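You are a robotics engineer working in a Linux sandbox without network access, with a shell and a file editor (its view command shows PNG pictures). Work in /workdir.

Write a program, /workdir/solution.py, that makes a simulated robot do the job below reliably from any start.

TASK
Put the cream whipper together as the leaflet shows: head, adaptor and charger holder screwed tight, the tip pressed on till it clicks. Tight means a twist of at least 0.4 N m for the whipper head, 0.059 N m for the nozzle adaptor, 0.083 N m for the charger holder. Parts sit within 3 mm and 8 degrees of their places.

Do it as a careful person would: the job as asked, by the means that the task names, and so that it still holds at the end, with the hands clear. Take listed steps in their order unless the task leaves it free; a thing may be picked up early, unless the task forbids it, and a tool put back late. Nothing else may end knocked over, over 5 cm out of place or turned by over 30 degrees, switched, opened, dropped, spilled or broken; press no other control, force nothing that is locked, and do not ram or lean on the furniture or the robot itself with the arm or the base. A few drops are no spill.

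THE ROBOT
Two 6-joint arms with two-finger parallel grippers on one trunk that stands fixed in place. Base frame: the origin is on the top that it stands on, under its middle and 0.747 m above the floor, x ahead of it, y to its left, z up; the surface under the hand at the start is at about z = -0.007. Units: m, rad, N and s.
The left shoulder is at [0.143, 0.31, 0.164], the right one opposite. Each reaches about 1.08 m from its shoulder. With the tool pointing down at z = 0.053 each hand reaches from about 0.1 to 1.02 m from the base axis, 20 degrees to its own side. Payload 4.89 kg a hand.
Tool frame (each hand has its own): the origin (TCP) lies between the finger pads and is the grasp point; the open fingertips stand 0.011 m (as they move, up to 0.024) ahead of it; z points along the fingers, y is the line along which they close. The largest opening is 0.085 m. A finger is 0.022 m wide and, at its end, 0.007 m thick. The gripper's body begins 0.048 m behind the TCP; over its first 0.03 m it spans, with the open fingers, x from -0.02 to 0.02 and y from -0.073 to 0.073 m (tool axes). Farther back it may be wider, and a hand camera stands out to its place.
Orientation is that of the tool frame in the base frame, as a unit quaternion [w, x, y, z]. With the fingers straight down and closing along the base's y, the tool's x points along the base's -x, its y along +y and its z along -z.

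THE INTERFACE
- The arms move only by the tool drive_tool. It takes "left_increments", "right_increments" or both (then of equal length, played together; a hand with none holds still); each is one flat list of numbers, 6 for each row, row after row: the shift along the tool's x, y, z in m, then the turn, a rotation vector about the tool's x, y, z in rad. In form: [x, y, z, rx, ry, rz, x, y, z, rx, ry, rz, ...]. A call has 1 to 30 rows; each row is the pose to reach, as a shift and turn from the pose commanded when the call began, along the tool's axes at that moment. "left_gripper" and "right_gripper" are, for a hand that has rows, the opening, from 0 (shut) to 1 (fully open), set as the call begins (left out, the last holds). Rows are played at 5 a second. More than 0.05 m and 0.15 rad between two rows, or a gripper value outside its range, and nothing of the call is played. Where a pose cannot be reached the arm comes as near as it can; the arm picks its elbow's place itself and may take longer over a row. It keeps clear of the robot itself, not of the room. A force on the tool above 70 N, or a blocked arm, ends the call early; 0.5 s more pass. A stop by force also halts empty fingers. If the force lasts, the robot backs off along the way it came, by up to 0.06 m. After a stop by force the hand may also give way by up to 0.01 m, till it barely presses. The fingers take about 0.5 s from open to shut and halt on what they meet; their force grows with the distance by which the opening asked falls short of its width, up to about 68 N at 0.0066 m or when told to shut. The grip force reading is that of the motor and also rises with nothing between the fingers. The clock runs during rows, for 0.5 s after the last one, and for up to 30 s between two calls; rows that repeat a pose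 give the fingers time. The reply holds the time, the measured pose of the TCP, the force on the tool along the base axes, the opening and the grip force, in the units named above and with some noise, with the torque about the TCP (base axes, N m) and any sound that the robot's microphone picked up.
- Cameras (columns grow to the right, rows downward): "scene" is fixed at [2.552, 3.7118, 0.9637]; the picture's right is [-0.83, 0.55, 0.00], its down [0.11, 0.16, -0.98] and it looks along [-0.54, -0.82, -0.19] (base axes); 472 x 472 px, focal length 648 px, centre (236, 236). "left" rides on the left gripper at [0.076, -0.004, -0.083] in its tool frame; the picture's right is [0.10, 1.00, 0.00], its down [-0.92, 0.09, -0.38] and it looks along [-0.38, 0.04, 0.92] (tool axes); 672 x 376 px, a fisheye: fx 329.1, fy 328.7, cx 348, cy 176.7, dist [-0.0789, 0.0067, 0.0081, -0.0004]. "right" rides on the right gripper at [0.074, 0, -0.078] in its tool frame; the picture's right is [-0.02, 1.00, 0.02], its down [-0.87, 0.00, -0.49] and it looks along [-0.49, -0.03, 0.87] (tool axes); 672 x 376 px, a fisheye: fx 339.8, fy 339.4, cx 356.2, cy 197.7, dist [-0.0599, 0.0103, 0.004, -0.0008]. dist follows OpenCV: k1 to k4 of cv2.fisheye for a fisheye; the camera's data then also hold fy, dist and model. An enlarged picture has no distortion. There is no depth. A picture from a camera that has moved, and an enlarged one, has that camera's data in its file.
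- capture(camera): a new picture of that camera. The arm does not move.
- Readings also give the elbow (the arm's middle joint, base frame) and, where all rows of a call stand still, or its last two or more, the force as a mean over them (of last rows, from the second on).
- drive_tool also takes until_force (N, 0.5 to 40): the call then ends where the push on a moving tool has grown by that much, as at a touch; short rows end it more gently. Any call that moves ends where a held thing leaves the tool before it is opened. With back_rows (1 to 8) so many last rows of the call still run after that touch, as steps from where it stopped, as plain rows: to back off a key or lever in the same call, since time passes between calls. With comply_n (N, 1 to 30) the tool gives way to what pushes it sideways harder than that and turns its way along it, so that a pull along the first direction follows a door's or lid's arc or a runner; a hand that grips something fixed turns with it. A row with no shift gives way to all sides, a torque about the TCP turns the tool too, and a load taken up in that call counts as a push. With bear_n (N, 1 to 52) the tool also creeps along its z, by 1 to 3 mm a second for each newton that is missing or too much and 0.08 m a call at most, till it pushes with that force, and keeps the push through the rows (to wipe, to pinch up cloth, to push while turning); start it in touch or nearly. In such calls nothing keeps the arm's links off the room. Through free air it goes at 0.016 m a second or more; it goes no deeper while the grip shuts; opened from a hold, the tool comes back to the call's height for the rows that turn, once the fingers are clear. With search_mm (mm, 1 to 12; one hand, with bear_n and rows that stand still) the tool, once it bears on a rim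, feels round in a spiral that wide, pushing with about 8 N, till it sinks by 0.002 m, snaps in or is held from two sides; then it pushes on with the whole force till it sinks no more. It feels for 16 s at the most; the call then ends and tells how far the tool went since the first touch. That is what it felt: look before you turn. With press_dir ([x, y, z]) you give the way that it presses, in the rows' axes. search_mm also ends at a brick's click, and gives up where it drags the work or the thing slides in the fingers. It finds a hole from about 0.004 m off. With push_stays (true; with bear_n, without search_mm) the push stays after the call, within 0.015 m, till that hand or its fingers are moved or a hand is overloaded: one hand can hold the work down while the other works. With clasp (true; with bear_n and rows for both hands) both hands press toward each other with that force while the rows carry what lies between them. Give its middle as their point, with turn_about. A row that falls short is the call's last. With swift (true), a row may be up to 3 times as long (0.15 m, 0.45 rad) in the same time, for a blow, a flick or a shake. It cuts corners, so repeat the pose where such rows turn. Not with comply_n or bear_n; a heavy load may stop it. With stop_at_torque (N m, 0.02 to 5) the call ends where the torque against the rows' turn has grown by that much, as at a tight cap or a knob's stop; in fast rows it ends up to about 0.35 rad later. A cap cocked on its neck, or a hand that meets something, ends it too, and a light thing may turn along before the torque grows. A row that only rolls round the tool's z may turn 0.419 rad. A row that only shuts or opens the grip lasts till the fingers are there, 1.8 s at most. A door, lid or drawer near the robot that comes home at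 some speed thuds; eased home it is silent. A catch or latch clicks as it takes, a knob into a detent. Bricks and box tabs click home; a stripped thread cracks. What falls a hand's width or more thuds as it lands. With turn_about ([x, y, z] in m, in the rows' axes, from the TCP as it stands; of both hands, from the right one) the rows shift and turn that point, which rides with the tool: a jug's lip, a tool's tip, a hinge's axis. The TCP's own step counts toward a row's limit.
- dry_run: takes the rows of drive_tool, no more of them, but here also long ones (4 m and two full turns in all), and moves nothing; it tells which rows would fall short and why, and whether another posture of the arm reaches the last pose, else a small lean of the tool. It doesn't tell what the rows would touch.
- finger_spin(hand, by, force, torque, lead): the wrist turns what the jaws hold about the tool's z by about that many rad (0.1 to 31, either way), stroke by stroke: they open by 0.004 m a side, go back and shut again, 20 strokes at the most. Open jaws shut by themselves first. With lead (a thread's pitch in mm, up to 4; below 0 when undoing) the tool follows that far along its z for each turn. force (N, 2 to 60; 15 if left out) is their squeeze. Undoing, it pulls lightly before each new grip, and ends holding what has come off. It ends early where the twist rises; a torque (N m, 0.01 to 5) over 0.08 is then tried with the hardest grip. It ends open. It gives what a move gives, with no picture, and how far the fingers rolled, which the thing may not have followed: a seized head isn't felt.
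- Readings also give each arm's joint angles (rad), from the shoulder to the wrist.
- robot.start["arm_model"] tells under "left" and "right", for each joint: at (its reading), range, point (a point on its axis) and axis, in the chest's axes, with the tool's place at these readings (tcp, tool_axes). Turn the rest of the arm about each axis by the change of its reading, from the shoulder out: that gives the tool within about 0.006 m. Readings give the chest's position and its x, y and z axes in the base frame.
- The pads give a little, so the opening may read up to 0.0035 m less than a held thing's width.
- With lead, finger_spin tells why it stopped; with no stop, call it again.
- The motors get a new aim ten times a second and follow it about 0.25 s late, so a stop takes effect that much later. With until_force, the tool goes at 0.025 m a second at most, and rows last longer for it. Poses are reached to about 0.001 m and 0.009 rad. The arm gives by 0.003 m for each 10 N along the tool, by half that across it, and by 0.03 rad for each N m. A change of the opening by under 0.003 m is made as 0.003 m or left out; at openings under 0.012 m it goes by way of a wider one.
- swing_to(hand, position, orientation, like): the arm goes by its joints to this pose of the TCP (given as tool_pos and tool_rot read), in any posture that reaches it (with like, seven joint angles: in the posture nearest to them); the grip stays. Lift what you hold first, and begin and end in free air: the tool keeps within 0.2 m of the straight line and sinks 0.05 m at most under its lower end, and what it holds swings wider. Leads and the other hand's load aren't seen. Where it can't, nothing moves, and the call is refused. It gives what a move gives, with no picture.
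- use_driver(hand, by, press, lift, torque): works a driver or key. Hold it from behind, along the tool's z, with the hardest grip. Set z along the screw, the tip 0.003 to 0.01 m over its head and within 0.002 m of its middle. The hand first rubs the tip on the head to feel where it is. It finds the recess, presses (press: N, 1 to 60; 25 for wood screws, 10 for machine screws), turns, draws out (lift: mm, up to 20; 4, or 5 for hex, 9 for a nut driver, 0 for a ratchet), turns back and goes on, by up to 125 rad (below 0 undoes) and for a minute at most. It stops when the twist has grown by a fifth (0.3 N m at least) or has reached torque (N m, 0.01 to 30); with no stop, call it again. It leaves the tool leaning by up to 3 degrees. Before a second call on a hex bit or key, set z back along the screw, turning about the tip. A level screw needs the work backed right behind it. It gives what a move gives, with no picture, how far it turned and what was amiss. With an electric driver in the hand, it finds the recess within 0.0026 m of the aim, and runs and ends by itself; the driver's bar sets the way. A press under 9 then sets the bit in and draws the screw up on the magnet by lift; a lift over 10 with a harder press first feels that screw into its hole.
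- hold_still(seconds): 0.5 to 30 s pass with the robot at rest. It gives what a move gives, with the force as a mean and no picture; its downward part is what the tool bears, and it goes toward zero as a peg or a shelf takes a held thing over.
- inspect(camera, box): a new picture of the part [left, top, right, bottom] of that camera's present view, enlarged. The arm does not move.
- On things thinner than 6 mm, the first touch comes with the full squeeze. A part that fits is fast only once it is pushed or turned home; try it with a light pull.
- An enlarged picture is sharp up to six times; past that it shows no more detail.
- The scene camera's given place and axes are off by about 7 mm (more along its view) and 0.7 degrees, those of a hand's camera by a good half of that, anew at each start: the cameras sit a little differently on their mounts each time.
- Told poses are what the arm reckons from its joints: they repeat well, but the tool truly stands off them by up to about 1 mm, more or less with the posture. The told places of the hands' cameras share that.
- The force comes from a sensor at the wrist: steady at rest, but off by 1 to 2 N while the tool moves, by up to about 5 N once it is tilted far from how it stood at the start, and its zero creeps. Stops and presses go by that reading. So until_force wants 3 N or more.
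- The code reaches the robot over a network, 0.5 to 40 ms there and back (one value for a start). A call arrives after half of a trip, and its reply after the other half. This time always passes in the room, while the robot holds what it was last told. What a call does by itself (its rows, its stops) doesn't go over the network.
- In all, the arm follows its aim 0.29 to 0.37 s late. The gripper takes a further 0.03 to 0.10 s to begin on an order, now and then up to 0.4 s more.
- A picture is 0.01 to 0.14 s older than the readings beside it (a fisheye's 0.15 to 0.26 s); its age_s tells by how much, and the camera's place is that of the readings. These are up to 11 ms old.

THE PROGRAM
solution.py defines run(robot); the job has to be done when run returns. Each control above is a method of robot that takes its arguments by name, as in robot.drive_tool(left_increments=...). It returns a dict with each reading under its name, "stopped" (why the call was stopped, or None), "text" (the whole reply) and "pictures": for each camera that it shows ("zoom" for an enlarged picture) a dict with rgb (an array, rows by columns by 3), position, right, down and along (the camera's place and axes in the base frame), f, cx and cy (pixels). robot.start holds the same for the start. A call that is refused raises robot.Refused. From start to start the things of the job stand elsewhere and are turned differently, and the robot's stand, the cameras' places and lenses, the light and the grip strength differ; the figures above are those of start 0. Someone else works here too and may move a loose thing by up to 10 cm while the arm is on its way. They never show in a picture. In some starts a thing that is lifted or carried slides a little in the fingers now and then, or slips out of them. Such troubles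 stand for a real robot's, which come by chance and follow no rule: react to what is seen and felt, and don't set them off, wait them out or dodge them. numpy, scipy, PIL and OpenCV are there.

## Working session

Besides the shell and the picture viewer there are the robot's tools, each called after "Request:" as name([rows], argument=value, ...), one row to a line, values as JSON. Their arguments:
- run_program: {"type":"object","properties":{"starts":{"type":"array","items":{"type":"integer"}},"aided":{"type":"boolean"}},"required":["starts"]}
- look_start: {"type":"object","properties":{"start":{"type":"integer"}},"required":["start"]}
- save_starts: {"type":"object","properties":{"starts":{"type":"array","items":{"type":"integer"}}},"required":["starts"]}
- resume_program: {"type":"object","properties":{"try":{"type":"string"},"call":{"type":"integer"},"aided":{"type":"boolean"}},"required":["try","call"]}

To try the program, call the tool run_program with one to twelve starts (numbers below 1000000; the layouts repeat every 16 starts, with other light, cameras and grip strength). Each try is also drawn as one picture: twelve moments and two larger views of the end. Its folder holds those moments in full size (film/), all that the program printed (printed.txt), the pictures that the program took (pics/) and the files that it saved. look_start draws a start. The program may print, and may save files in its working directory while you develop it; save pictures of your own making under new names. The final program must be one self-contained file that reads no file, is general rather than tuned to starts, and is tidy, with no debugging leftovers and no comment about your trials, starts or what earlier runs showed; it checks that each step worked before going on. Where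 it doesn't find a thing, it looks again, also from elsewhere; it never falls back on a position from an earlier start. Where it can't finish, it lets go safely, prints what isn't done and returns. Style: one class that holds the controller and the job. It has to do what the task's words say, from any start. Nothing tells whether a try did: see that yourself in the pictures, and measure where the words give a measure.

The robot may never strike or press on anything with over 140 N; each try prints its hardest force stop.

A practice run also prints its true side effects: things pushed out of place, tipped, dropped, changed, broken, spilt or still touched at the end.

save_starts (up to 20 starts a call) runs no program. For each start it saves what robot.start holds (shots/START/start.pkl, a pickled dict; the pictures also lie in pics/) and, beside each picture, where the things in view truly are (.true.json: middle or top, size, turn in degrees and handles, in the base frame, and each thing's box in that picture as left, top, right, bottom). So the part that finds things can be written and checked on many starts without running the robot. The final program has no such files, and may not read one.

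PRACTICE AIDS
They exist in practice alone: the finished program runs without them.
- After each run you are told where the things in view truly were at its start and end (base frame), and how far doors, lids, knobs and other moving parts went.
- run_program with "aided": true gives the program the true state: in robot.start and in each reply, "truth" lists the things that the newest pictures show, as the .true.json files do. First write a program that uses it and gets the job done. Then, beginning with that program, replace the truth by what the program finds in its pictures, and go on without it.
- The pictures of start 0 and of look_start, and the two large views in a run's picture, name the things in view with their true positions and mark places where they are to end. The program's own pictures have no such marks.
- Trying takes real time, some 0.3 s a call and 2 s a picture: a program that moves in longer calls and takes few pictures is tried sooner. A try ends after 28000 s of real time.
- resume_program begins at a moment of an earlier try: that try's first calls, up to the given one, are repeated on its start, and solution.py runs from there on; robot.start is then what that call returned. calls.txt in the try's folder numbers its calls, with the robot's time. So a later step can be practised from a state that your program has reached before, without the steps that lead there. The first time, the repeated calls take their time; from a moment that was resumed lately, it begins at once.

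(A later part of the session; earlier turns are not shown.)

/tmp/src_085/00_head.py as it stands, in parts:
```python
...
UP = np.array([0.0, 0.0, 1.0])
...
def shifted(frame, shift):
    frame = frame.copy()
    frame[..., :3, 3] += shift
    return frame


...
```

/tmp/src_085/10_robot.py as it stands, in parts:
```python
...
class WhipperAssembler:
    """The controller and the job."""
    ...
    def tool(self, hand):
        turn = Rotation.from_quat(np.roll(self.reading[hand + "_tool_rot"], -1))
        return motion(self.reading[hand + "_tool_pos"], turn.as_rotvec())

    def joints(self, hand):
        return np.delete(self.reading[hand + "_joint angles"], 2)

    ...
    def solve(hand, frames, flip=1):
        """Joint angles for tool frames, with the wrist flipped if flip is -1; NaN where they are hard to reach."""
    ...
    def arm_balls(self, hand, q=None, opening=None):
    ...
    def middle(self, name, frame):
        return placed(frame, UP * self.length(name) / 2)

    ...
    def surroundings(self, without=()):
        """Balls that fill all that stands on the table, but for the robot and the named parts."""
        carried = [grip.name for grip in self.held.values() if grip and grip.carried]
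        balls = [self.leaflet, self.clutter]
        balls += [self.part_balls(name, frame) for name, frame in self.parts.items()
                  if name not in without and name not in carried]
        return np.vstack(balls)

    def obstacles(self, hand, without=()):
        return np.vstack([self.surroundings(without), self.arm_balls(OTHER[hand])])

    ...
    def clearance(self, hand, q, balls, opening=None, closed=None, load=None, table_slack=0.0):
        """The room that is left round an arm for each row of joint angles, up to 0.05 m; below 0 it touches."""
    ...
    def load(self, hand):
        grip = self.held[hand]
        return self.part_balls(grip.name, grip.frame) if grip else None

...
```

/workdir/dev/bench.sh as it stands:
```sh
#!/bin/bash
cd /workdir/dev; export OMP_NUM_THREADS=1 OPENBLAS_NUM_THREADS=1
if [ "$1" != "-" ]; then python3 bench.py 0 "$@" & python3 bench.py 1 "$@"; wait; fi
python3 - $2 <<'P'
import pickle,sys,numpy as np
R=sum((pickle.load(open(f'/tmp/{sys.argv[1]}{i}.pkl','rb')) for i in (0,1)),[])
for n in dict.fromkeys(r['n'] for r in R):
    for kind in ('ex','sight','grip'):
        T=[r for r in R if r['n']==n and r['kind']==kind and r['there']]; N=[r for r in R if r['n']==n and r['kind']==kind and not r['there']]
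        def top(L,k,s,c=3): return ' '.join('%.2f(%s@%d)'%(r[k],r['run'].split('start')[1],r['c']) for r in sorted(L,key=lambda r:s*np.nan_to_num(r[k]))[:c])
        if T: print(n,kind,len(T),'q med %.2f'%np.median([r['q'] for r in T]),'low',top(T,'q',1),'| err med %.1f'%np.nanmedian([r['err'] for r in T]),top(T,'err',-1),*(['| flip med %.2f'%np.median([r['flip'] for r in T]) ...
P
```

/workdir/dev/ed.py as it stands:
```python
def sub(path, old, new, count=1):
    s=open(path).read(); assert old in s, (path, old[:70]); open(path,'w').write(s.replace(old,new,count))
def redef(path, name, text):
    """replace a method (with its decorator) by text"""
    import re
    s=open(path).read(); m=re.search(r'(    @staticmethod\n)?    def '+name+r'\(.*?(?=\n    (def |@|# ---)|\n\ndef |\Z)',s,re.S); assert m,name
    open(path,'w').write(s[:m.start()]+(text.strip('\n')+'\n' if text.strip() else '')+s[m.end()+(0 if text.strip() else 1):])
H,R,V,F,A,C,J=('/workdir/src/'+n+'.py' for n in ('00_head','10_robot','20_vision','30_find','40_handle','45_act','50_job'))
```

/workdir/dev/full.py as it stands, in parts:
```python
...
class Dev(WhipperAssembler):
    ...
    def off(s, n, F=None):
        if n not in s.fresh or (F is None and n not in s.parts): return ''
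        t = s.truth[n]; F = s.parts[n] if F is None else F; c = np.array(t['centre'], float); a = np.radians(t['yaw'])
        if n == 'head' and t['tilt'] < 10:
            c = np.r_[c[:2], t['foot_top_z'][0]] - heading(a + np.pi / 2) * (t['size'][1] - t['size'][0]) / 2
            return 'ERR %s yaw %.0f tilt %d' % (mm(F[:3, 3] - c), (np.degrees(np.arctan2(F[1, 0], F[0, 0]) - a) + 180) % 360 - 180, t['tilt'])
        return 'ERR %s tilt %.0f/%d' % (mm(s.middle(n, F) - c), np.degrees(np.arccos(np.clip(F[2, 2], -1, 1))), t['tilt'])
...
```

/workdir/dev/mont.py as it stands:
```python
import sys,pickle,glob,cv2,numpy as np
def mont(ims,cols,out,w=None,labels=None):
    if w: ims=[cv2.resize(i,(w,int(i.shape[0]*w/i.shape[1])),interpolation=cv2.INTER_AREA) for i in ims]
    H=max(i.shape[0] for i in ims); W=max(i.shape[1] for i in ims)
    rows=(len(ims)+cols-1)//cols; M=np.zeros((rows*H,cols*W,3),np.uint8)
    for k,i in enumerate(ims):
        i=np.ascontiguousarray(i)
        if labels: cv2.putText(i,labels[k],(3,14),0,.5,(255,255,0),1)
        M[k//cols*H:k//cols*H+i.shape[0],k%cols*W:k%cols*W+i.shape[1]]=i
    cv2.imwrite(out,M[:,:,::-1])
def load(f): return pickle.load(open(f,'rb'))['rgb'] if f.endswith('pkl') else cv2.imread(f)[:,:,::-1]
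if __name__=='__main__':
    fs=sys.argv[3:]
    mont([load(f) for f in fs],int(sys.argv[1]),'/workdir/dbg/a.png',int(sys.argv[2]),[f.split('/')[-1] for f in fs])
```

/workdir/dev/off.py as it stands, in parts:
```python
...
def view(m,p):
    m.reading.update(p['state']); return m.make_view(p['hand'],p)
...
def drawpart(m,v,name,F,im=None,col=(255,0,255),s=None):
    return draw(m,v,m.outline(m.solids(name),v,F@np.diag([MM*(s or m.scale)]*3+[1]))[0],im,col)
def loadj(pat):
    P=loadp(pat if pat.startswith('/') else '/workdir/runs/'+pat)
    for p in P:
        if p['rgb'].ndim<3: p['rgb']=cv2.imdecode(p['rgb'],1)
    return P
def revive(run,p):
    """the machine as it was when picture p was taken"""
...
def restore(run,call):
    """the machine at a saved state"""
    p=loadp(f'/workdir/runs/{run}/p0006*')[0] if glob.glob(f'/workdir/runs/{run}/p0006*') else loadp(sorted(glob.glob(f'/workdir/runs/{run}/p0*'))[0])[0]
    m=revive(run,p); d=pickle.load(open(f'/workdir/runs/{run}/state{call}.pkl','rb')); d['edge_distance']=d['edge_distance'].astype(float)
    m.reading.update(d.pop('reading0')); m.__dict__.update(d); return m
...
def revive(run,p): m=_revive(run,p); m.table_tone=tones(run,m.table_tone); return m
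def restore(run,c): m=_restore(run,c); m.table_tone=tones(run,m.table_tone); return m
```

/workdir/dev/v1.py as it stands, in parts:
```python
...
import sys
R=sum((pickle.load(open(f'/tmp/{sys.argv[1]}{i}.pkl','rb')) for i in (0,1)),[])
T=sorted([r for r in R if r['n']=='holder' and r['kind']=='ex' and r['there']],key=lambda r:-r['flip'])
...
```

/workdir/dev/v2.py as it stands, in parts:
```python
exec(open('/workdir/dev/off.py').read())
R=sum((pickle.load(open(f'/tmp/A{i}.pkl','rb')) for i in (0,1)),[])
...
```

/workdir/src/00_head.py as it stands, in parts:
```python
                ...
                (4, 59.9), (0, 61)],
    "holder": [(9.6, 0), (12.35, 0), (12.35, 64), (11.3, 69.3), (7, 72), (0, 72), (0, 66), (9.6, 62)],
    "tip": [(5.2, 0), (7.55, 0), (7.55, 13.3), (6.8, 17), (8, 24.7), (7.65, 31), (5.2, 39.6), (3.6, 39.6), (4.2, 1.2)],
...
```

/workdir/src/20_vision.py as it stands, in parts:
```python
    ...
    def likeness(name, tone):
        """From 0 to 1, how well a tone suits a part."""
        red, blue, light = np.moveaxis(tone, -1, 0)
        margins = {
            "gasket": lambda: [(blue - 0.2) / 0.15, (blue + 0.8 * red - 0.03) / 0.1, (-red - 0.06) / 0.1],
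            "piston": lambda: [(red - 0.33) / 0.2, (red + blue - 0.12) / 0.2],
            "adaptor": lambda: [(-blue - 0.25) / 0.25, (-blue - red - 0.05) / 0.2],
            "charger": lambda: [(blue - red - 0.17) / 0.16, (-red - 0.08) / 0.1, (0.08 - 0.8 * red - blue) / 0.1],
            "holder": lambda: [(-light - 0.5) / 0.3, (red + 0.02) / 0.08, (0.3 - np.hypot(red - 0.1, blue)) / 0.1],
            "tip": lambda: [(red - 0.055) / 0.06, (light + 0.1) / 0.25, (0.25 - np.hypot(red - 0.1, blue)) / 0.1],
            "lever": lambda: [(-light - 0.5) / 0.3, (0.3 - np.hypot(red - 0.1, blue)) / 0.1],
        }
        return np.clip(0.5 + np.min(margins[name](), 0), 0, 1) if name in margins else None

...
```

View /workdir/dbg/a.png

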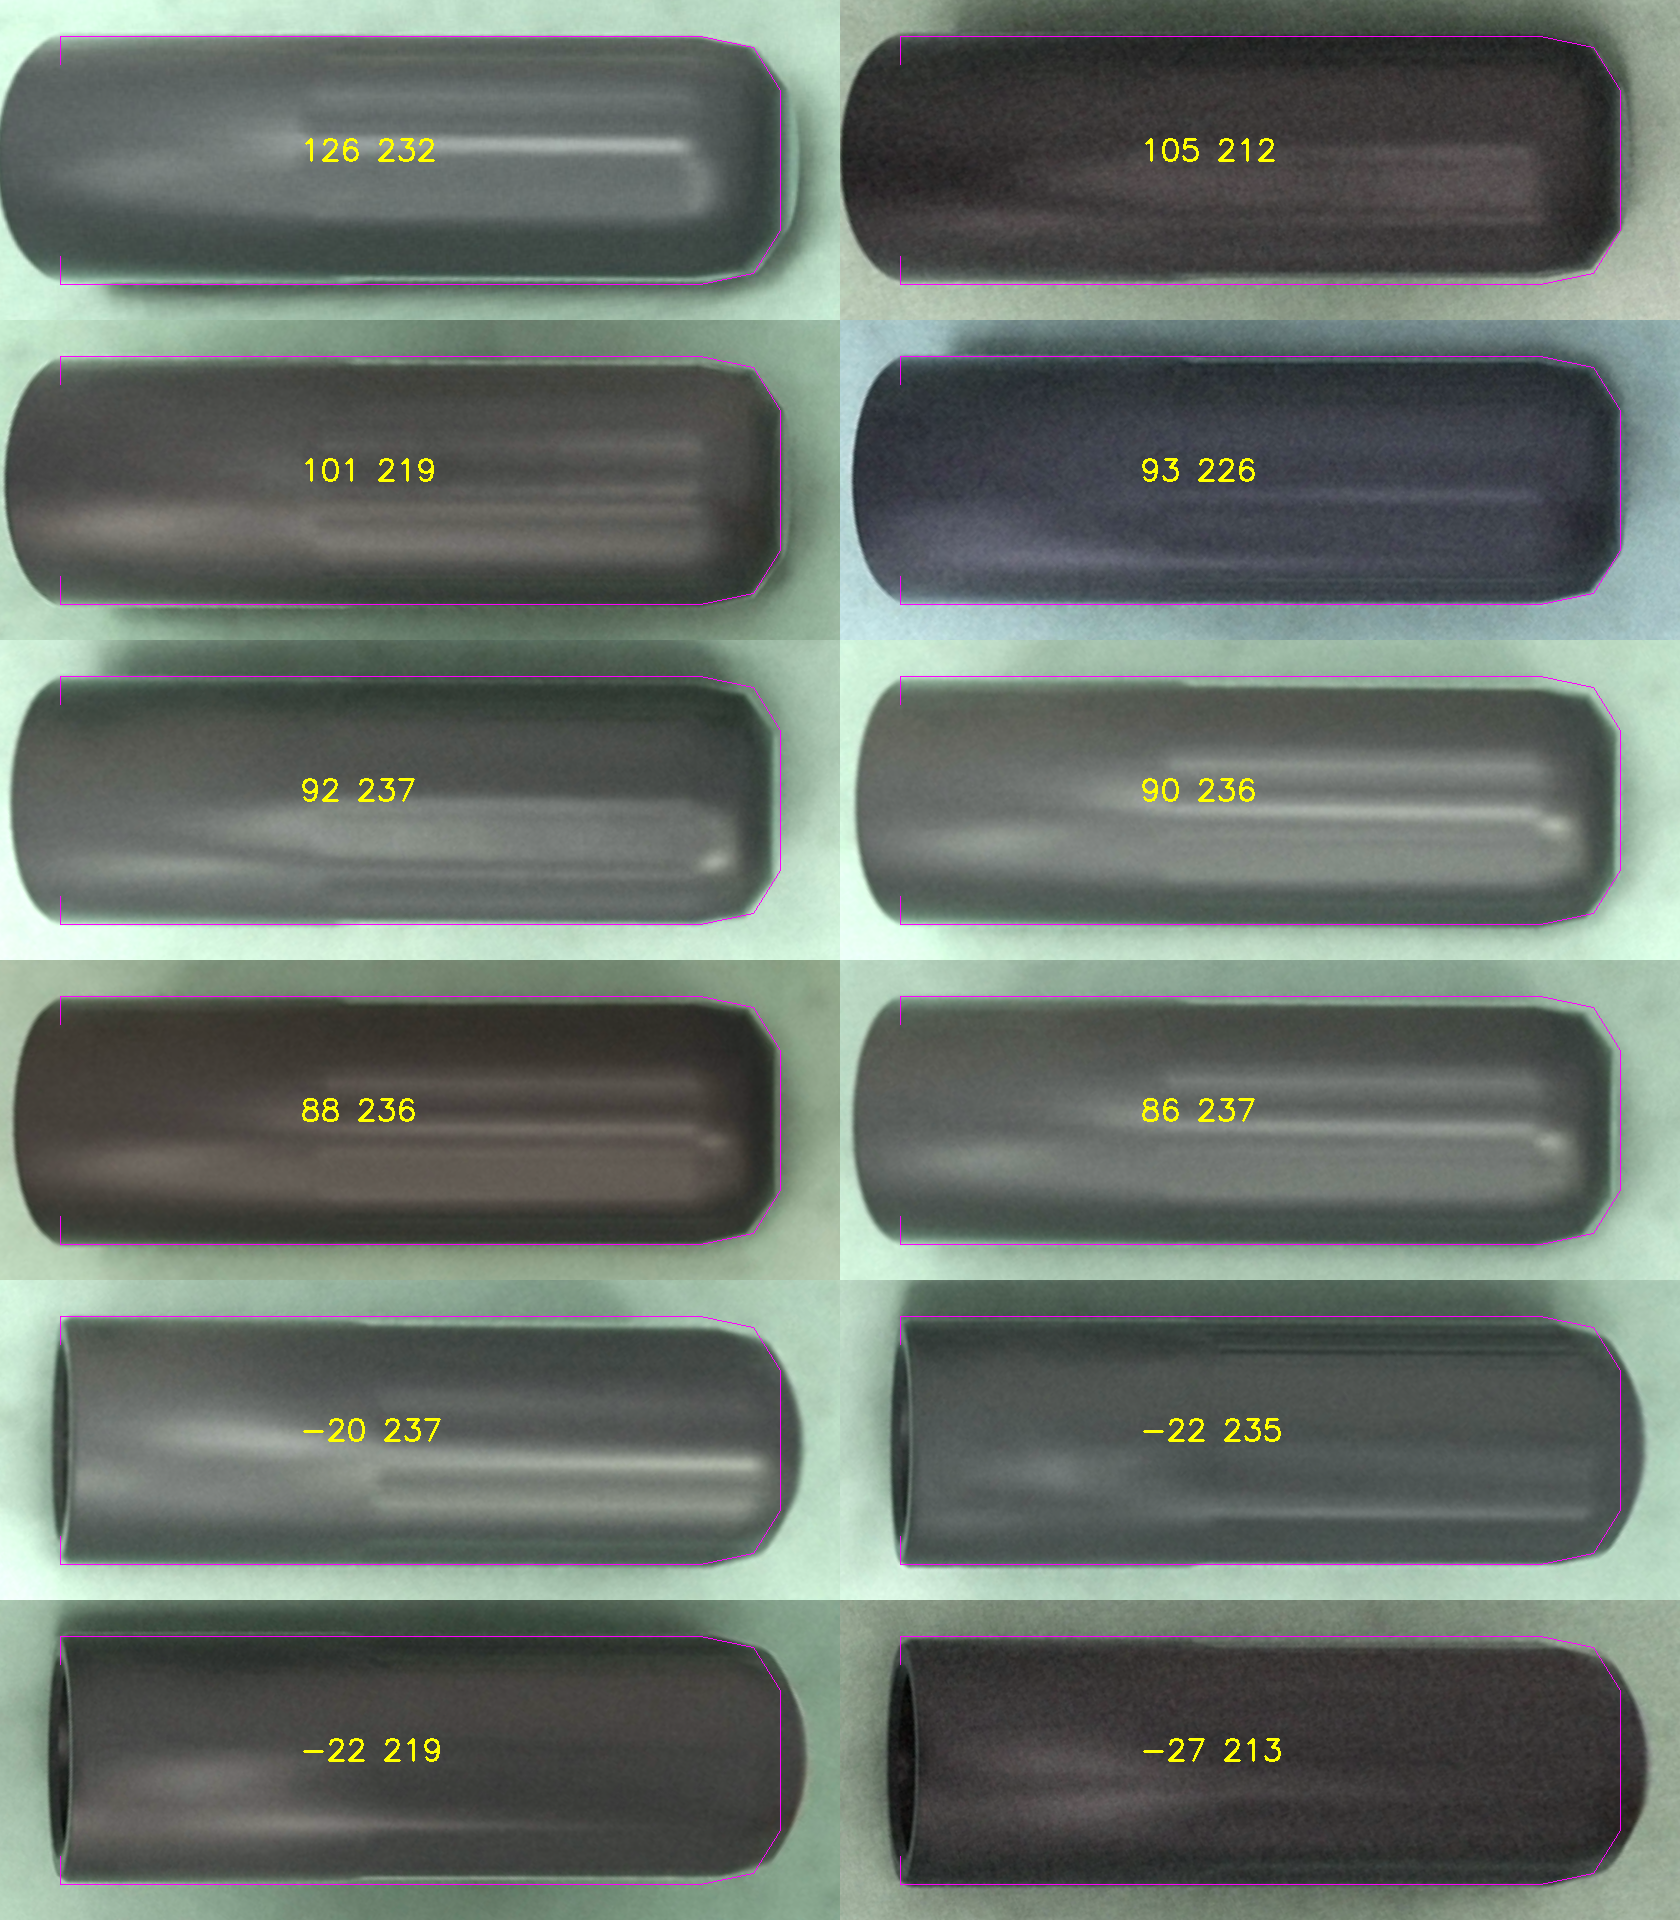

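```bash
cd /workdir/dev && python3 - <<'P'
exec(open('ed.py').read())
sub(H,'''    "holder": [(9.6, 0), (12.35, 0), (12.35, 64), (11.3, 69.3), (7, 72), (0, 72), (0, 66), (9.6, 62)],''',
'''    "holder": [(9.8, 0), (12.3, 0), (12.3, 28.5), (11.85, 30), (11.85, 64), (10.95, 68.7), (10.5, 69.3), (6.7, 72),
               (0, 72), (0, 66), (9.6, 62)],''')
P
./bench.sh holder B
cat > /tmp/pC.py <<'P'
_l=WhipperAssembler.likeness
def lk(name,tone):
    if name!='holder': return _l(name,tone)
    red, blue, light = np.moveaxis(tone, -1, 0)
    return np.clip(0.5+np.min([(-light - 0.35) / 0.3, (red - 0.02) / 0.08, (0.3 - np.hypot(red - 0.1, blue)) / 0.1],0),0,1)
WhipperAssembler.likeness=staticmethod(lk)
P
./bench.sh holder C /tmp/pC.py
sed 's/red - 0.02/red + 0.02/' /tmp/pC.py > /tmp/pD.py; ./bench.sh holder D /tmp/pD.py
```

```text
holder ex 37 q med 0.42 low 0.26(100@192) 0.30(108@681) 0.31(167@90) | err med 0.8 1.64(173@492) 1.59(167@97) 1.49(99@89) | flip med 0.55 0.84(108@91) 0.81(105@90) 0.75(175@92) | false 0.17(167@107) 0.15(172@116) 0.12(160@157)
holder sight 26 q med 0.30 low 0.21(170@577) 0.22(170@500) 0.22(160@555) | err med 0.9 4.40(170@577) 3.61(167@564) 2.80(102@400)
holder grip 42 q med 0.30 low 0.18(161@500) 0.18(171@573) 0.19(175@409) | err med 1.4 5.28(101@449) 5.04(167@620) 5.01(160@723)
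holder ex 37 q med 0.37 low 0.17(100@192) 0.23(108@681) 0.24(107@91) | err med 0.8 1.69(167@90) 1.64(173@492) 1.59(167@97) | flip med 0.56 0.83(108@91) 0.80(105@90) 0.77(175@92) | false 0.20(167@107) 0.16(161@96) 0.16(172@116)
holder sight 26 q med 0.26 low 0.19(100@517) 0.19(170@577) 0.21(170@500) | err med 1.1 3.58(167@564) 3.34(170@500) 3.03(170@577)
holder grip 42 q med 0.27 low 0.16(171@573) 0.19(102@408) 0.19(108@701) | err med 1.4 6.05(160@723) 4.38(161@500) 3.32(167@620)
holder ex 37 q med 0.39 low 0.26(100@192) 0.29(167@90) 0.29(107@91) | err med 0.8 1.61(173@492) 1.60(167@97) 1.58(174@123) | flip med 0.56 0.83(108@91) 0.80(105@90) 0.74(175@92) | false 0.18(161@96) 0.18(167@107) 0.16(172@116)
holder sight 26 q med 0.30 low 0.23(170@577) 0.23(100@517) 0.23(170@500) | err med 0.9 4.45(170@577) 3.60(167@564) 2.80(102@400)
holder grip 42 q med 0.32 low 0.20(171@573) 0.21(175@409) 0.21(161@500) | err med 1.4 4.98(160@723) 4.53(161@500) 3.35(167@620)
```

```bash
cd /workdir/dev && python3 - <<'P'
exec(open('ed.py').read())
sub(V,'"holder": lambda: [(-light - 0.5) / 0.3,','"holder": lambda: [(-light - 0.35) / 0.3,')
P
cat > v3.py <<'P'
"""v3.py OUT kind name key sign count"""
exec(open('/workdir/dev/off.py').read())
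R=sum((pickle.load(open(f'/tmp/{sys.argv[1]}{i}.pkl','rb')) for i in (0,1)),[])
kind,n,key,sg,cnt=sys.argv[2:7]
T=sorted([r for r in R if r['n']==n and r['kind']==kind and r['there']],key=lambda r:int(sg)*np.nan_to_num(r[key]))[:int(cnt)]
ims=[]
for r in T:
    p=loadj(f"{r['run']}/p{r['c']:04d}_*")[0]; m=revive(r['run'],p); v=view(m,p)
    im=drawpart(m,v,n,r['F']); cv2.putText(im,'%s@%d q%.2f e%.1f'%(r['run'][9:],r['c'],r['q'],r['err']),(10,30),0,1,(255,255,0),2); ims.append(im)
    if r['t']: print(r['run'],r['c'],r.get('qs'),'err in part frame',((m.middle(n,r['F'])-r['t']['centre'])@r['F'][:3,:3]*1e3).round(1),'tool',((m.middle(n,r['F'])-r['t']['centre'])@v.tool[:3,:3]*1e3).round(1))
ims+=[ims[0]*0]*(-len(ims)%3)
cv2.imwrite('/workdir/dbg/a.png',np.vstack([np.hstack([cv2.resize(i,(500,500),interpolation=cv2.INTER_AREA) for i in ims[k:k+3]]) for k in range(0,len(ims),3)])[...,::-1])
P
python3 v3.py D grip holder err -1 6
```

```text
085_start160 723 [np.float64(0.2309714228622942), np.float64(0.3812146508524631)] err in part frame [-4.8 -0.7 -1. ] tool [-3.2  0.7  3.8]
085_start161 500 [np.float64(0.21249019025967364), np.float64(0.27216597811868415)] err in part frame [ 0.1 -0.   4.5] tool [ 3.7 -0.  -2.6]
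085_start167 620 [np.float64(0.248761547946721), np.float64(0.2448898929120916)] err in part frame [ 1.1 -0.2  3.2] tool [ 3.3 -0.2 -0.2]
085_start160 727 [np.float64(0.4302296636257581), np.float64(0.43874987522606845)] err in part frame [-2.9  1.2  0. ] tool [-2.2 -1.2  1.8]
085_start167 571 [np.float64(0.315236213208673), np.float64(0.30887949181441454)] err in part frame [-2.   0.4  2.2] tool [2.3 0.5 1.9]
067_start101 446 [np.float64(0.3794593626143687), np.float64(0.3913597531436851)] err in part frame [-0.1  0.2  2.8] tool [ 2.3  0.2 -1.6]
```

View /workdir/dbg/a.png

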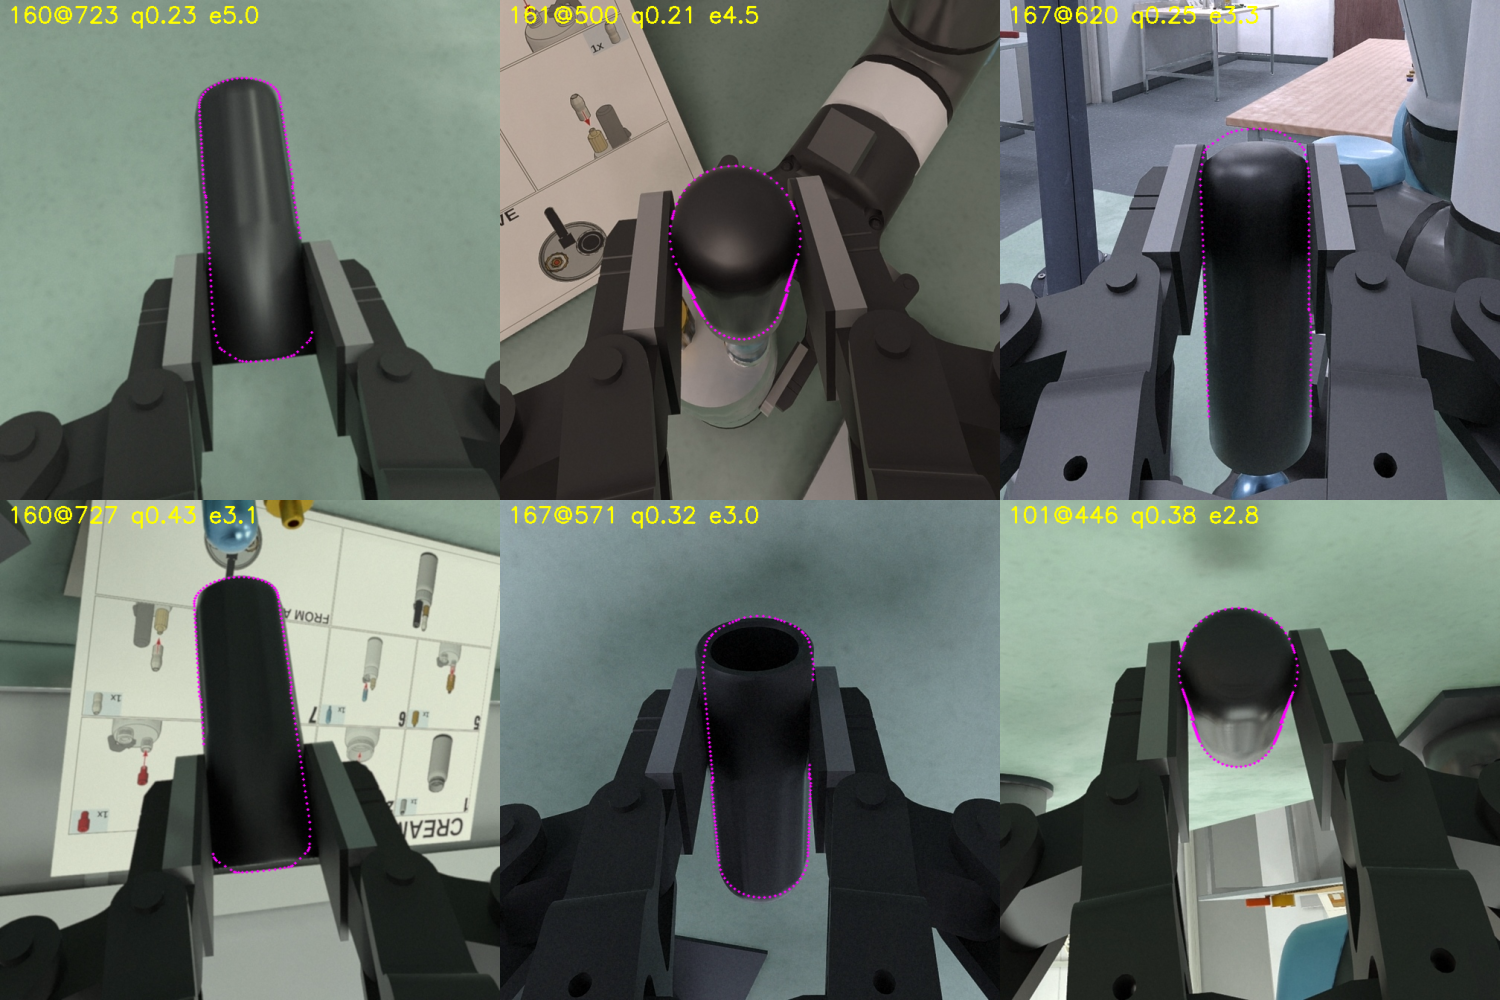

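```bash
cd /workdir/dev && python3 - <<'P'
exec(open('ed.py').read())
sub(H,'''(12.3, 28.5), (11.85, 30), (11.85, 64), (10.95, 68.7), (10.5, 69.3), (6.7, 72),
               (0, 72), (0, 66), (9.6, 62)],''','''(12.3, 28.5), (12, 30), (12, 64), (11.1, 68.7), (10.65, 69.3), (6.8, 72), (0, 72),
               (0, 66), (9.6, 62)],''')
P
./bench.sh holder E; python3 v3.py A grip tip q 1 6
```

```text
holder ex 37 q med 0.38 low 0.26(100@192) 0.29(107@91) 0.30(108@681) | err med 0.8 1.62(173@492) 1.57(174@123) 1.47(167@90) | flip med 0.62 0.85(108@91) 0.84(175@92) 0.79(105@90) | false 0.19(167@107) 0.18(161@96) 0.18(161@105)
holder sight 26 q med 0.30 low 0.23(100@517) 0.24(170@577) 0.25(167@564) | err med 0.9 4.43(170@577) 3.60(167@564) 3.36(170@500)
holder grip 42 q med 0.35 low 0.22(171@573) 0.23(167@575) 0.23(175@409) | err med 1.3 5.86(160@723) 3.41(167@620) 3.35(160@727)
085_start175 554 [np.float64(0.15145942800402254), np.float64(0.15635302123071051)] err in part frame [-0.1  0.5  1.3] tool [ 1.   0.5 -0.9]
085_start175 528 [np.float64(0.15789017978990122), np.float64(0.2162559026449263)] err in part frame [ 2.2  0.5 -1.4] tool [-2.4  0.5 -1.1]
085_start174 636 [np.float64(0.21420562676781704), np.float64(0.2140094458849592)] err in part frame [-0.2  1.2 -0.9] tool [ 1.2  0.9 -0.4]
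085_start163 592 [np.float64(0.21912329535136912), np.float64(0.222218596721847)] err in part frame [-0.9 -1.1 -0.2] tool [ 0.3 -1.1  0.9]
085_start163 588 [np.float64(0.23234522631346272), np.float64(0.2377301603215601)] err in part frame [ 0.1 -0.   1.2] tool [ 1.  -0.  -0.7]
085_start172 748 [np.float64(0.24169829468513546), np.float64(0.24209437296051764)] err in part frame [-1.1 -1.3 -0.1] tool [-0.1 -1.3  1.1]
```

View /workdir/dbg/a.png

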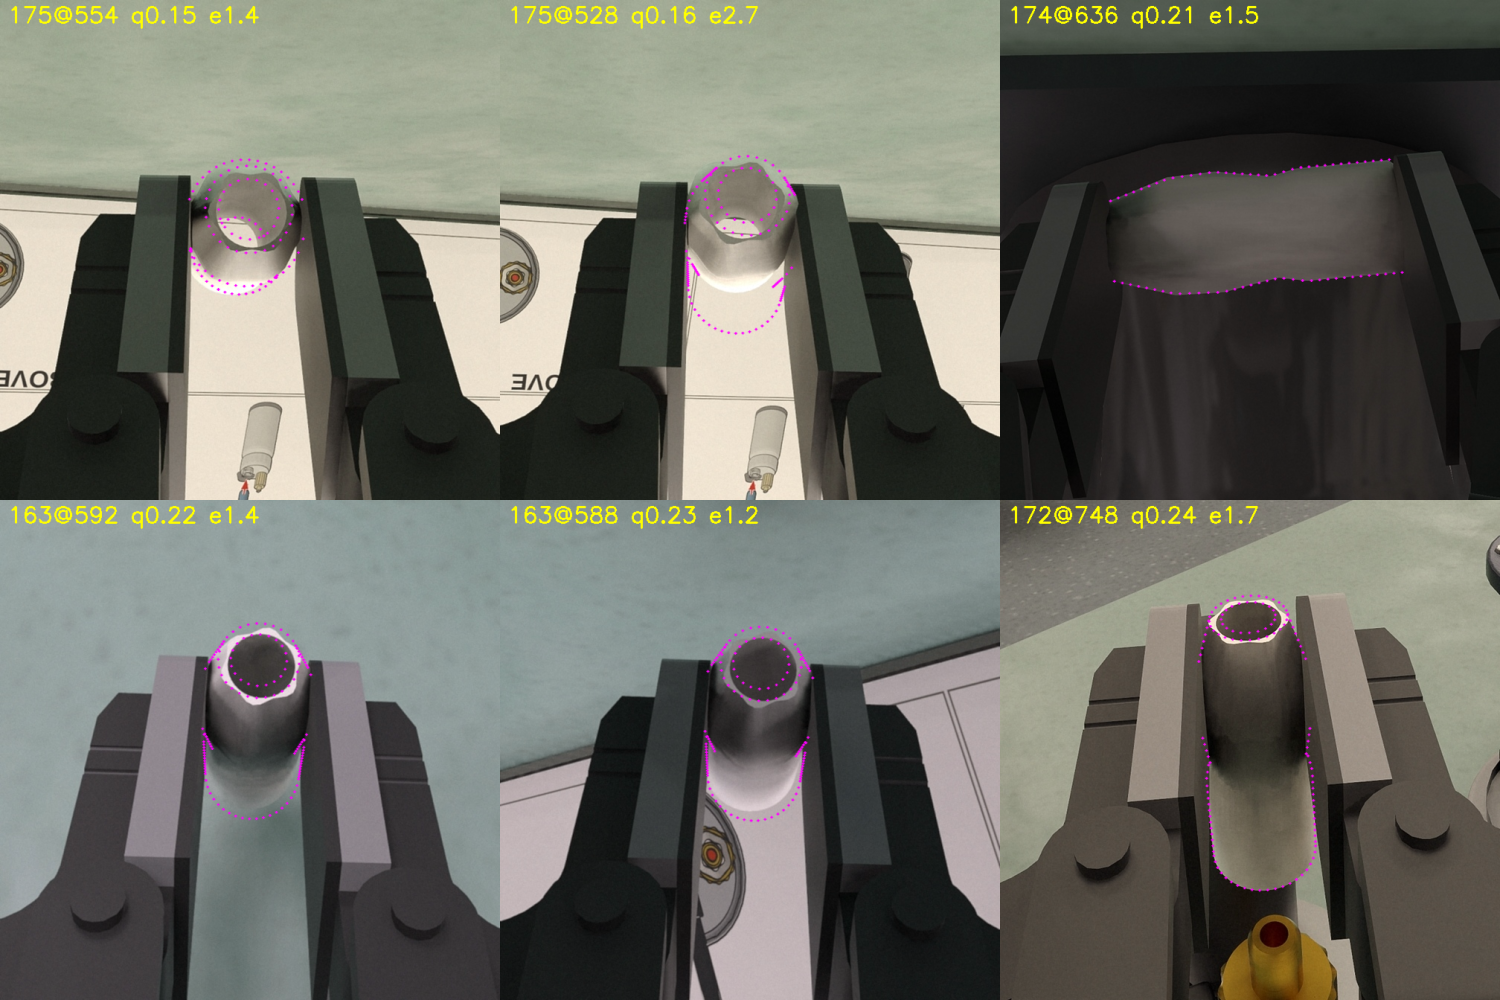

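```bash
cd /workdir && grep -n '"holder"' src/00_head.py src/20_vision.py && cat dev/ed.py && sed -n '/^#11[5-9][0-9] /,$p' runs/085_start175/log.txt | cut -c1-230 | head -90
```

```text
src/00_head.py:53:    "holder": [(9.8, 0), (12.3, 0), (12.3, 28.5), (12, 30), (12, 64), (11.1, 68.7), (10.65, 69.3), (6.8, 72), (0, 72),
src/00_head.py:60:PARTS = ("bottle", "gasket", "head", "piston", "adaptor", "charger", "holder", "tip")
src/00_head.py:66:             "holder": 0.17, "tip": 0.17}
src/00_head.py:70:         "adaptor": (13, 1, 28), "charger": (34, 20, 51.5), "holder": (44, 30, 64), "tip": (17, 20, 33)}
src/00_head.py:76:         "charger": ("head", 15.05, 37.8, 25.6, 25.6), "holder": ("head", 15.05, 86.6, 34, 26.2),
src/00_head.py:80:TWISTS = {"head": 0.4, "adaptor": 0.059, "holder": 0.083}
src/20_vision.py:69:            "holder": lambda: [(-light - 0.35) / 0.3, (red + 0.02) / 0.08, (0.3 - np.hypot(red - 0.1, blue)) / 0.1],
def sub(path, old, new, count=1):
    s=open(path).read(); assert old in s, (path, old[:70]); open(path,'w').write(s.replace(old,new,count))
def redef(path, name, text):
    """replace a method (with its decorator) by text"""
    import re
    s=open(path).read(); m=re.search(r'(    @staticmethod\n)?    def '+name+r'\(.*?(?=\n    (def |@|# ---)|\n\ndef |\Z)',s,re.S); assert m,name
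    open(path,'w').write(s[:m.start()]+(text.strip('\n')+'\n' if text.strip() else '')+s[m.end()+(0 if text.strip() else 1):])
H,R,V,F,A,C,J=('/workdir/src/'+n+'.py' for n in ('00_head','10_robot','20_vision','30_find','40_handle','45_act','50_job'))
#1158 examine tip (414.9 -35.1 -8.2) True [0.33, 0.33, 0.16, 0.17, 0.42] ERR (0.6 0.5 -0.0) tilt 90/89 
#1166 sight left head [0.3] (-1.1 0.1 0.0) ERR (-0.8 0.2 -0.7) yaw -1 tilt 0
#1169    . L {'left_gripper': 0.0} [] (241.7 -20.6 63.2) F [5.0, -1.6, -0.6] M [-0.13, -0.46, -0.16] w 0.0579
#1176 measure head [0.29, 0.29, 0.29] (1.2 -0.0 0.0) ERR (-0.6 0.2 -0.7) yaw -0 tilt 0
#1176 TAKE right tip lean 15 to axis 90
#1180 sight right tip [0.48] (0.1 0.3 0.0) ERR (0.8 0.8 -0.0) tilt 90/89
#1184    . R {'until_force': 6} [] (419.8 -21.0 23.3) F [-1.0, -0.6, 1.0] M [0.12, -0.11, 0.06] w 0.0288
#1185    . R {'right_gripper': 0.0} [] (419.6 -19.9 29.7) F [-3.9, -0.7, 15.8] M [-0.01, -0.09, 0.02] w 0.0
#1186 !! SETBACK RuntimeError('the tip is not between the fingers') grasp<take<bring<add<persist
#1195 examine tip (414.8 -34.2 -8.2) True [0.31, 0.31, 0.17, 0.31, 0.33] ERR (1.0 -0.0 0.0) tilt 90/89 
#1203 measure head [0.27, 0.27, 0.27] (-0.1 -0.8 0.0) ERR (-0.7 -1.7 -0.7) yaw 0 tilt 0
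#1203 TAKE right tip lean -45 to axis 45
#1207 sight right tip [0.31] (1.1 1.6 0.0) ERR (2.1 1.6 0.0) tilt 90/89
#1211    . R {'until_force': 6} [] (429.6 -20.8 18.8) F [-2.8, -2.2, 2.0] M [0.38, -0.42, 0.16] w 0.0285
#1212    . R {'right_gripper': 0.0} [] (429.6 -20.8 18.9) F [-2.9, -2.3, 1.9] M [0.41, -0.43, 0.16] w 0.016
#1215 grip tip [0.25, 0.25] (-0.1 -0.4 0.6) 0.6deg ERR (1.0 1.8 -0.3) tilt 90/89
#1219 grip tip [0.22, 0.24] (0.1 -0.0 -0.2) 0.1deg ERR (0.4 0.5 2.2) tilt 0/1
#1224    . R {'until_force': 4} ['stopped in row 4 (right hand): the force on the tool changed by as much as was asked'] (279.6 -49.9 212.5) F [-2.7, -1.3, 2.5] M [0.14, -0.24, -0.27] w 0.016
#1224 foot tip (0.7 -0.0 5.9)
#1225    . R {'bear_n': 10, 'search_mm': 3} ['the right tool went since the first touch: [-0.001, 0.0015, -0.001]'] (278.5 -48.6 211.4) F [1.2, -5.6, 10.2] M [0.08, -0.36, -0.33] w 0.016
#1225 foot tip (-0.4 1.2 4.8)
#1225 !! SETBACK RuntimeError('the tip did not go on') set_on<bring<add<persist
#1227 !! SETBACK RuntimeError('the right arm found no free way') go<recover<persist
#1229 !! SETBACK RuntimeError('the right arm found no free way') go<recover<persist
#1229 ===== add tip False sim 2333s real 4292s
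#1231 !! SETBACK RuntimeError('the right arm found no free way') go<recover<clear_away<persist
#1233 !! SETBACK RuntimeError('the right arm found no free way') go<recover<persist
#1235 !! SETBACK RuntimeError('the right arm found no free way') go<recover<persist
#1237 !! SETBACK RuntimeError('the right arm found no free way') go<recover<persist
#1239 !! SETBACK RuntimeError('the right arm found no free way') go<recover<persist
#1241    . R {} ['right hand out of reach, approached as far as the arm can: row 2 (row 2: joint 3 at its end (1 is at the shoulder); short by 0.011 m and 0.0 rad)'] (274.5 -45.5 722.6) F [-2.7, -2.1, 1.4] M [0.11, -0.32, -0.31] w
#1241 !! SETBACK RuntimeError('the right arm found no free way') go<recover<persist
#1243    . R {} ['right hand out of reach, approached as far as the arm can: row 1 (row 1: joint 3 at its end (1 is at the shoulder); short by 0.017 m and 0.0 rad)'] (273.4 -46.2 723.7) F [-2.5, -2.1, 1.2] M [0.12, -0.29, -0.3] w 
#1243 !! SETBACK RuntimeError('the right arm found no free way') go<recover<persist
#1245    . R {} ['right hand out of reach, approached as far as the arm can: row 1 (row 1: joint 3 at its end (1 is at the shoulder); short by 0.017 m and 0.0 rad)'] (273.1 -46.2 724.6) F [-2.3, -2.1, 1.0] M [0.13, -0.26, -0.29] w
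#1245 !! SETBACK RuntimeError('the right arm found no free way') go<recover<persist
#1247    . R {} ['right hand out of reach, approached as far as the arm can: row 1 (row 1: joint 3 at its end (1 is at the shoulder); short by 0.017 m and 0.0 rad)'] (272.8 -46.1 725.4) F [-2.3, -1.7, 1.1] M [0.09, -0.26, -0.27] w
#1247 !! SETBACK RuntimeError('the right arm found no free way') go<recover<persist
#1249    . R {} ['right hand out of reach, approached as far as the arm can: row 1 (row 1: joint 3 at its end (1 is at the shoulder); short by 0.017 m and 0.0 rad)'] (272.1 -46.4 726.1) F [-2.0, -2.0, 1.2] M [0.11, -0.23, -0.25] w
#1249 !! SETBACK RuntimeError('the right arm found no free way') go<recover<persist
#1251    . R {} ['right hand out of reach, approached as far as the arm can: row 1 (row 1: joint 3 at its end (1 is at the shoulder); short by 0.017 m and 0.0 rad)'] (272.0 -46.3 727.1) F [-1.9, -2.0, 1.4] M [0.1, -0.25, -0.26] w 
#1251 !! SETBACK RuntimeError('the right arm found no free way') go<recover<persist
#1253    . R {} ['right hand out of reach, approached as far as the arm can: row 1 (row 1: joint 3 at its end (1 is at the shoulder); short by 0.017 m and 0.0 rad)'] (270.6 -46.6 727.7) F [-2.2, -2.2, 1.3] M [0.14, -0.26, -0.28] w
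#1253 !! SETBACK RuntimeError('the right arm found no free way') go<recover<persist
#1255    . R {} ['right hand out of reach, approached as far as the arm can: row 1 (row 1: joint 3 at its end (1 is at the shoulder); short by 0.017 m and 0.0 rad)'] (270.6 -46.5 729.1) F [-2.4, -2.0, 1.0] M [0.13, -0.26, -0.29] w
#1255 !! SETBACK RuntimeError('the right arm found no free way') go<recover<persist
#1257    . R {} ['right hand out of reach, approached as far as the arm can: row 1 (row 1: joint 3 at its end (1 is at the shoulder); short by 0.017 m and 0.0 rad)'] (270.0 -46.5 729.9) F [-2.4, -2.0, 0.9] M [0.13, -0.25, -0.28] w
#1257 !! SETBACK RuntimeError('the right arm found no free way') go<recover<persist
#1259    . R {} ['right hand out of reach, approached as far as the arm can: row 1 (row 1: joint 3 at its end (1 is at the shoulder); short by 0.017 m and 0.0 rad)'] (269.5 -45.7 730.7) F [-2.4, -2.2, 0.8] M [0.15, -0.25, -0.3] w 
#1259 !! SETBACK RuntimeError('the right arm found no free way') go<recover<persist
#1261    . R {} ['right hand out of reach, approached as far as the arm can: row 1 (row 1: joint 3 at its end (1 is at the shoulder); short by 0.017 m and 0.0 rad)'] (269.1 -45.8 731.5) F [-2.2, -1.9, 0.8] M [0.13, -0.23, -0.27] w
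#1261 !! SETBACK RuntimeError('the right arm found no free way') go<recover<persist
#1261 ===== clear_away False sim 2365s real 4355s
```

```bash
cd /workdir/dev && cat > v4.py <<'P'
exec(open('/workdir/dev/off.py').read())
m=restore('085_start175',1227); h='right'; g=m.held[h]
goal=m.solve(h,shifted(g.pick,UP*.04))[0]; print(goal,m.solve(h,g.pick),m.solve(h,shifted(g.pick,UP*.05)),m.joints(h))
for nm,b in (('all',m.obstacles(h)),('sur',m.surroundings()),('arm',m.arm_balls('left'))):
    print(nm,m.clearance(h,[m.joints(h),goal],b,load=m.load(h)))
P
python3 v4.py; grep -n "sight\|SETBACK" ../runs/085_start162/log.txt | cut -c1-170 | head -20
```

```text
[nan nan nan nan nan nan] [[nan nan nan nan nan nan]] [[nan nan nan nan nan nan]] [ 0.295 -0.215  2.028  1.435  0.855  1.011]
all [ 0.0306 -1.    ]
sur [ 0.0306 -1.    ]
arm [ 0.05 -1.  ]
16:#116 sight left bottle [0.6] (0.6 -0.6 0.0) ERR (0.2 -0.4 -1.0) tilt 0/0
23:#145 sight right bottle [0.49]  
24:#145 !! SETBACK RuntimeError('the bottle is no longer where it was') sight<steady<bring<add<persist
27:#161 sight right bottle [0.5]  
28:#161 !! SETBACK RuntimeError('the bottle is no longer where it was') sight<steady<bring<add<persist
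30:#181 sight right bottle [0.46]  
31:#181 !! SETBACK RuntimeError('the bottle is no longer where it was') sight<steady<bring<add<persist
35:#226 sight right bottle [0.48]  
36:#226 !! SETBACK RuntimeError('the bottle is no longer where it was') sight<steady<bring<add<persist
38:#245 sight right bottle [0.48]  
39:#245 !! SETBACK RuntimeError('the bottle is no longer where it was') sight<steady<bring<add<persist
41:#265 sight right bottle [0.46]  
42:#265 !! SETBACK RuntimeError('the bottle is no longer where it was') sight<steady<bring<add<persist
44:#284 sight right bottle [0.48]  
45:#284 !! SETBACK RuntimeError('the bottle is no longer where it was') sight<steady<bring<add<persist
50:#331 sight right bottle [0.46]  
51:#331 !! SETBACK RuntimeError('the bottle is no longer where it was') sight<steady<bring<add<persist
53:#347 sight right bottle [0.48]  
54:#347 !! SETBACK RuntimeError('the bottle is no longer where it was') sight<steady<bring<add<persist
56:#362 sight right bottle [0.49]  
```

```bash
cd /workdir/dev && ./bench.sh bottle G && python3 v3.py G sight bottle moved -1 6
```

```text
bottle ex 53 q med 0.55 low 0.34(99@82) 0.39(107@84) 0.40(99@129) | err med 0.7 1.74(99@129) 1.41(99@82) 1.24(162@173) | flip med 0.00 0.00(102@83) 0.00(102@130) 0.00(104@81) | false 0.17(100@139) 0.13(100@146) 0.11(100@99)
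bottle sight 48 q med 0.54 low 0.28(101@162) 0.36(104@136) 0.40(169@113) | err med 1.1 8.41(162@145) 8.06(104@136) 7.45(162@161)
bottle grip 45 q med 0.60 low 0.53(103@118) 0.54(108@120) 0.55(161@147) | err med 0.8 2.09(108@120) 1.69(102@116) 1.65(108@117)
085_start162 145 None err in part frame [-8.3  0.5 -1.1] tool [-1.1 -1.2  8.3]
085_start162 161 None err in part frame [-7.3 -0.4 -1.2] tool [-1.2 -1.9  7.1]
067_start104 136 None err in part frame [ 3.  -7.3  1.6] tool [ 1.6  2.2 -7.6]
085_start162 181 None err in part frame [-6.3 -0.3 -1.1] tool [-1.1 -1.6  6.1]
067_start102 139 None err in part frame [ 3.1  3.1 -0.2] tool [-0.2  0.3  4.4]
085_start171 253 None err in part frame [ 2.1  2.  -0.2] tool [-0.2  0.2  3. ]
```

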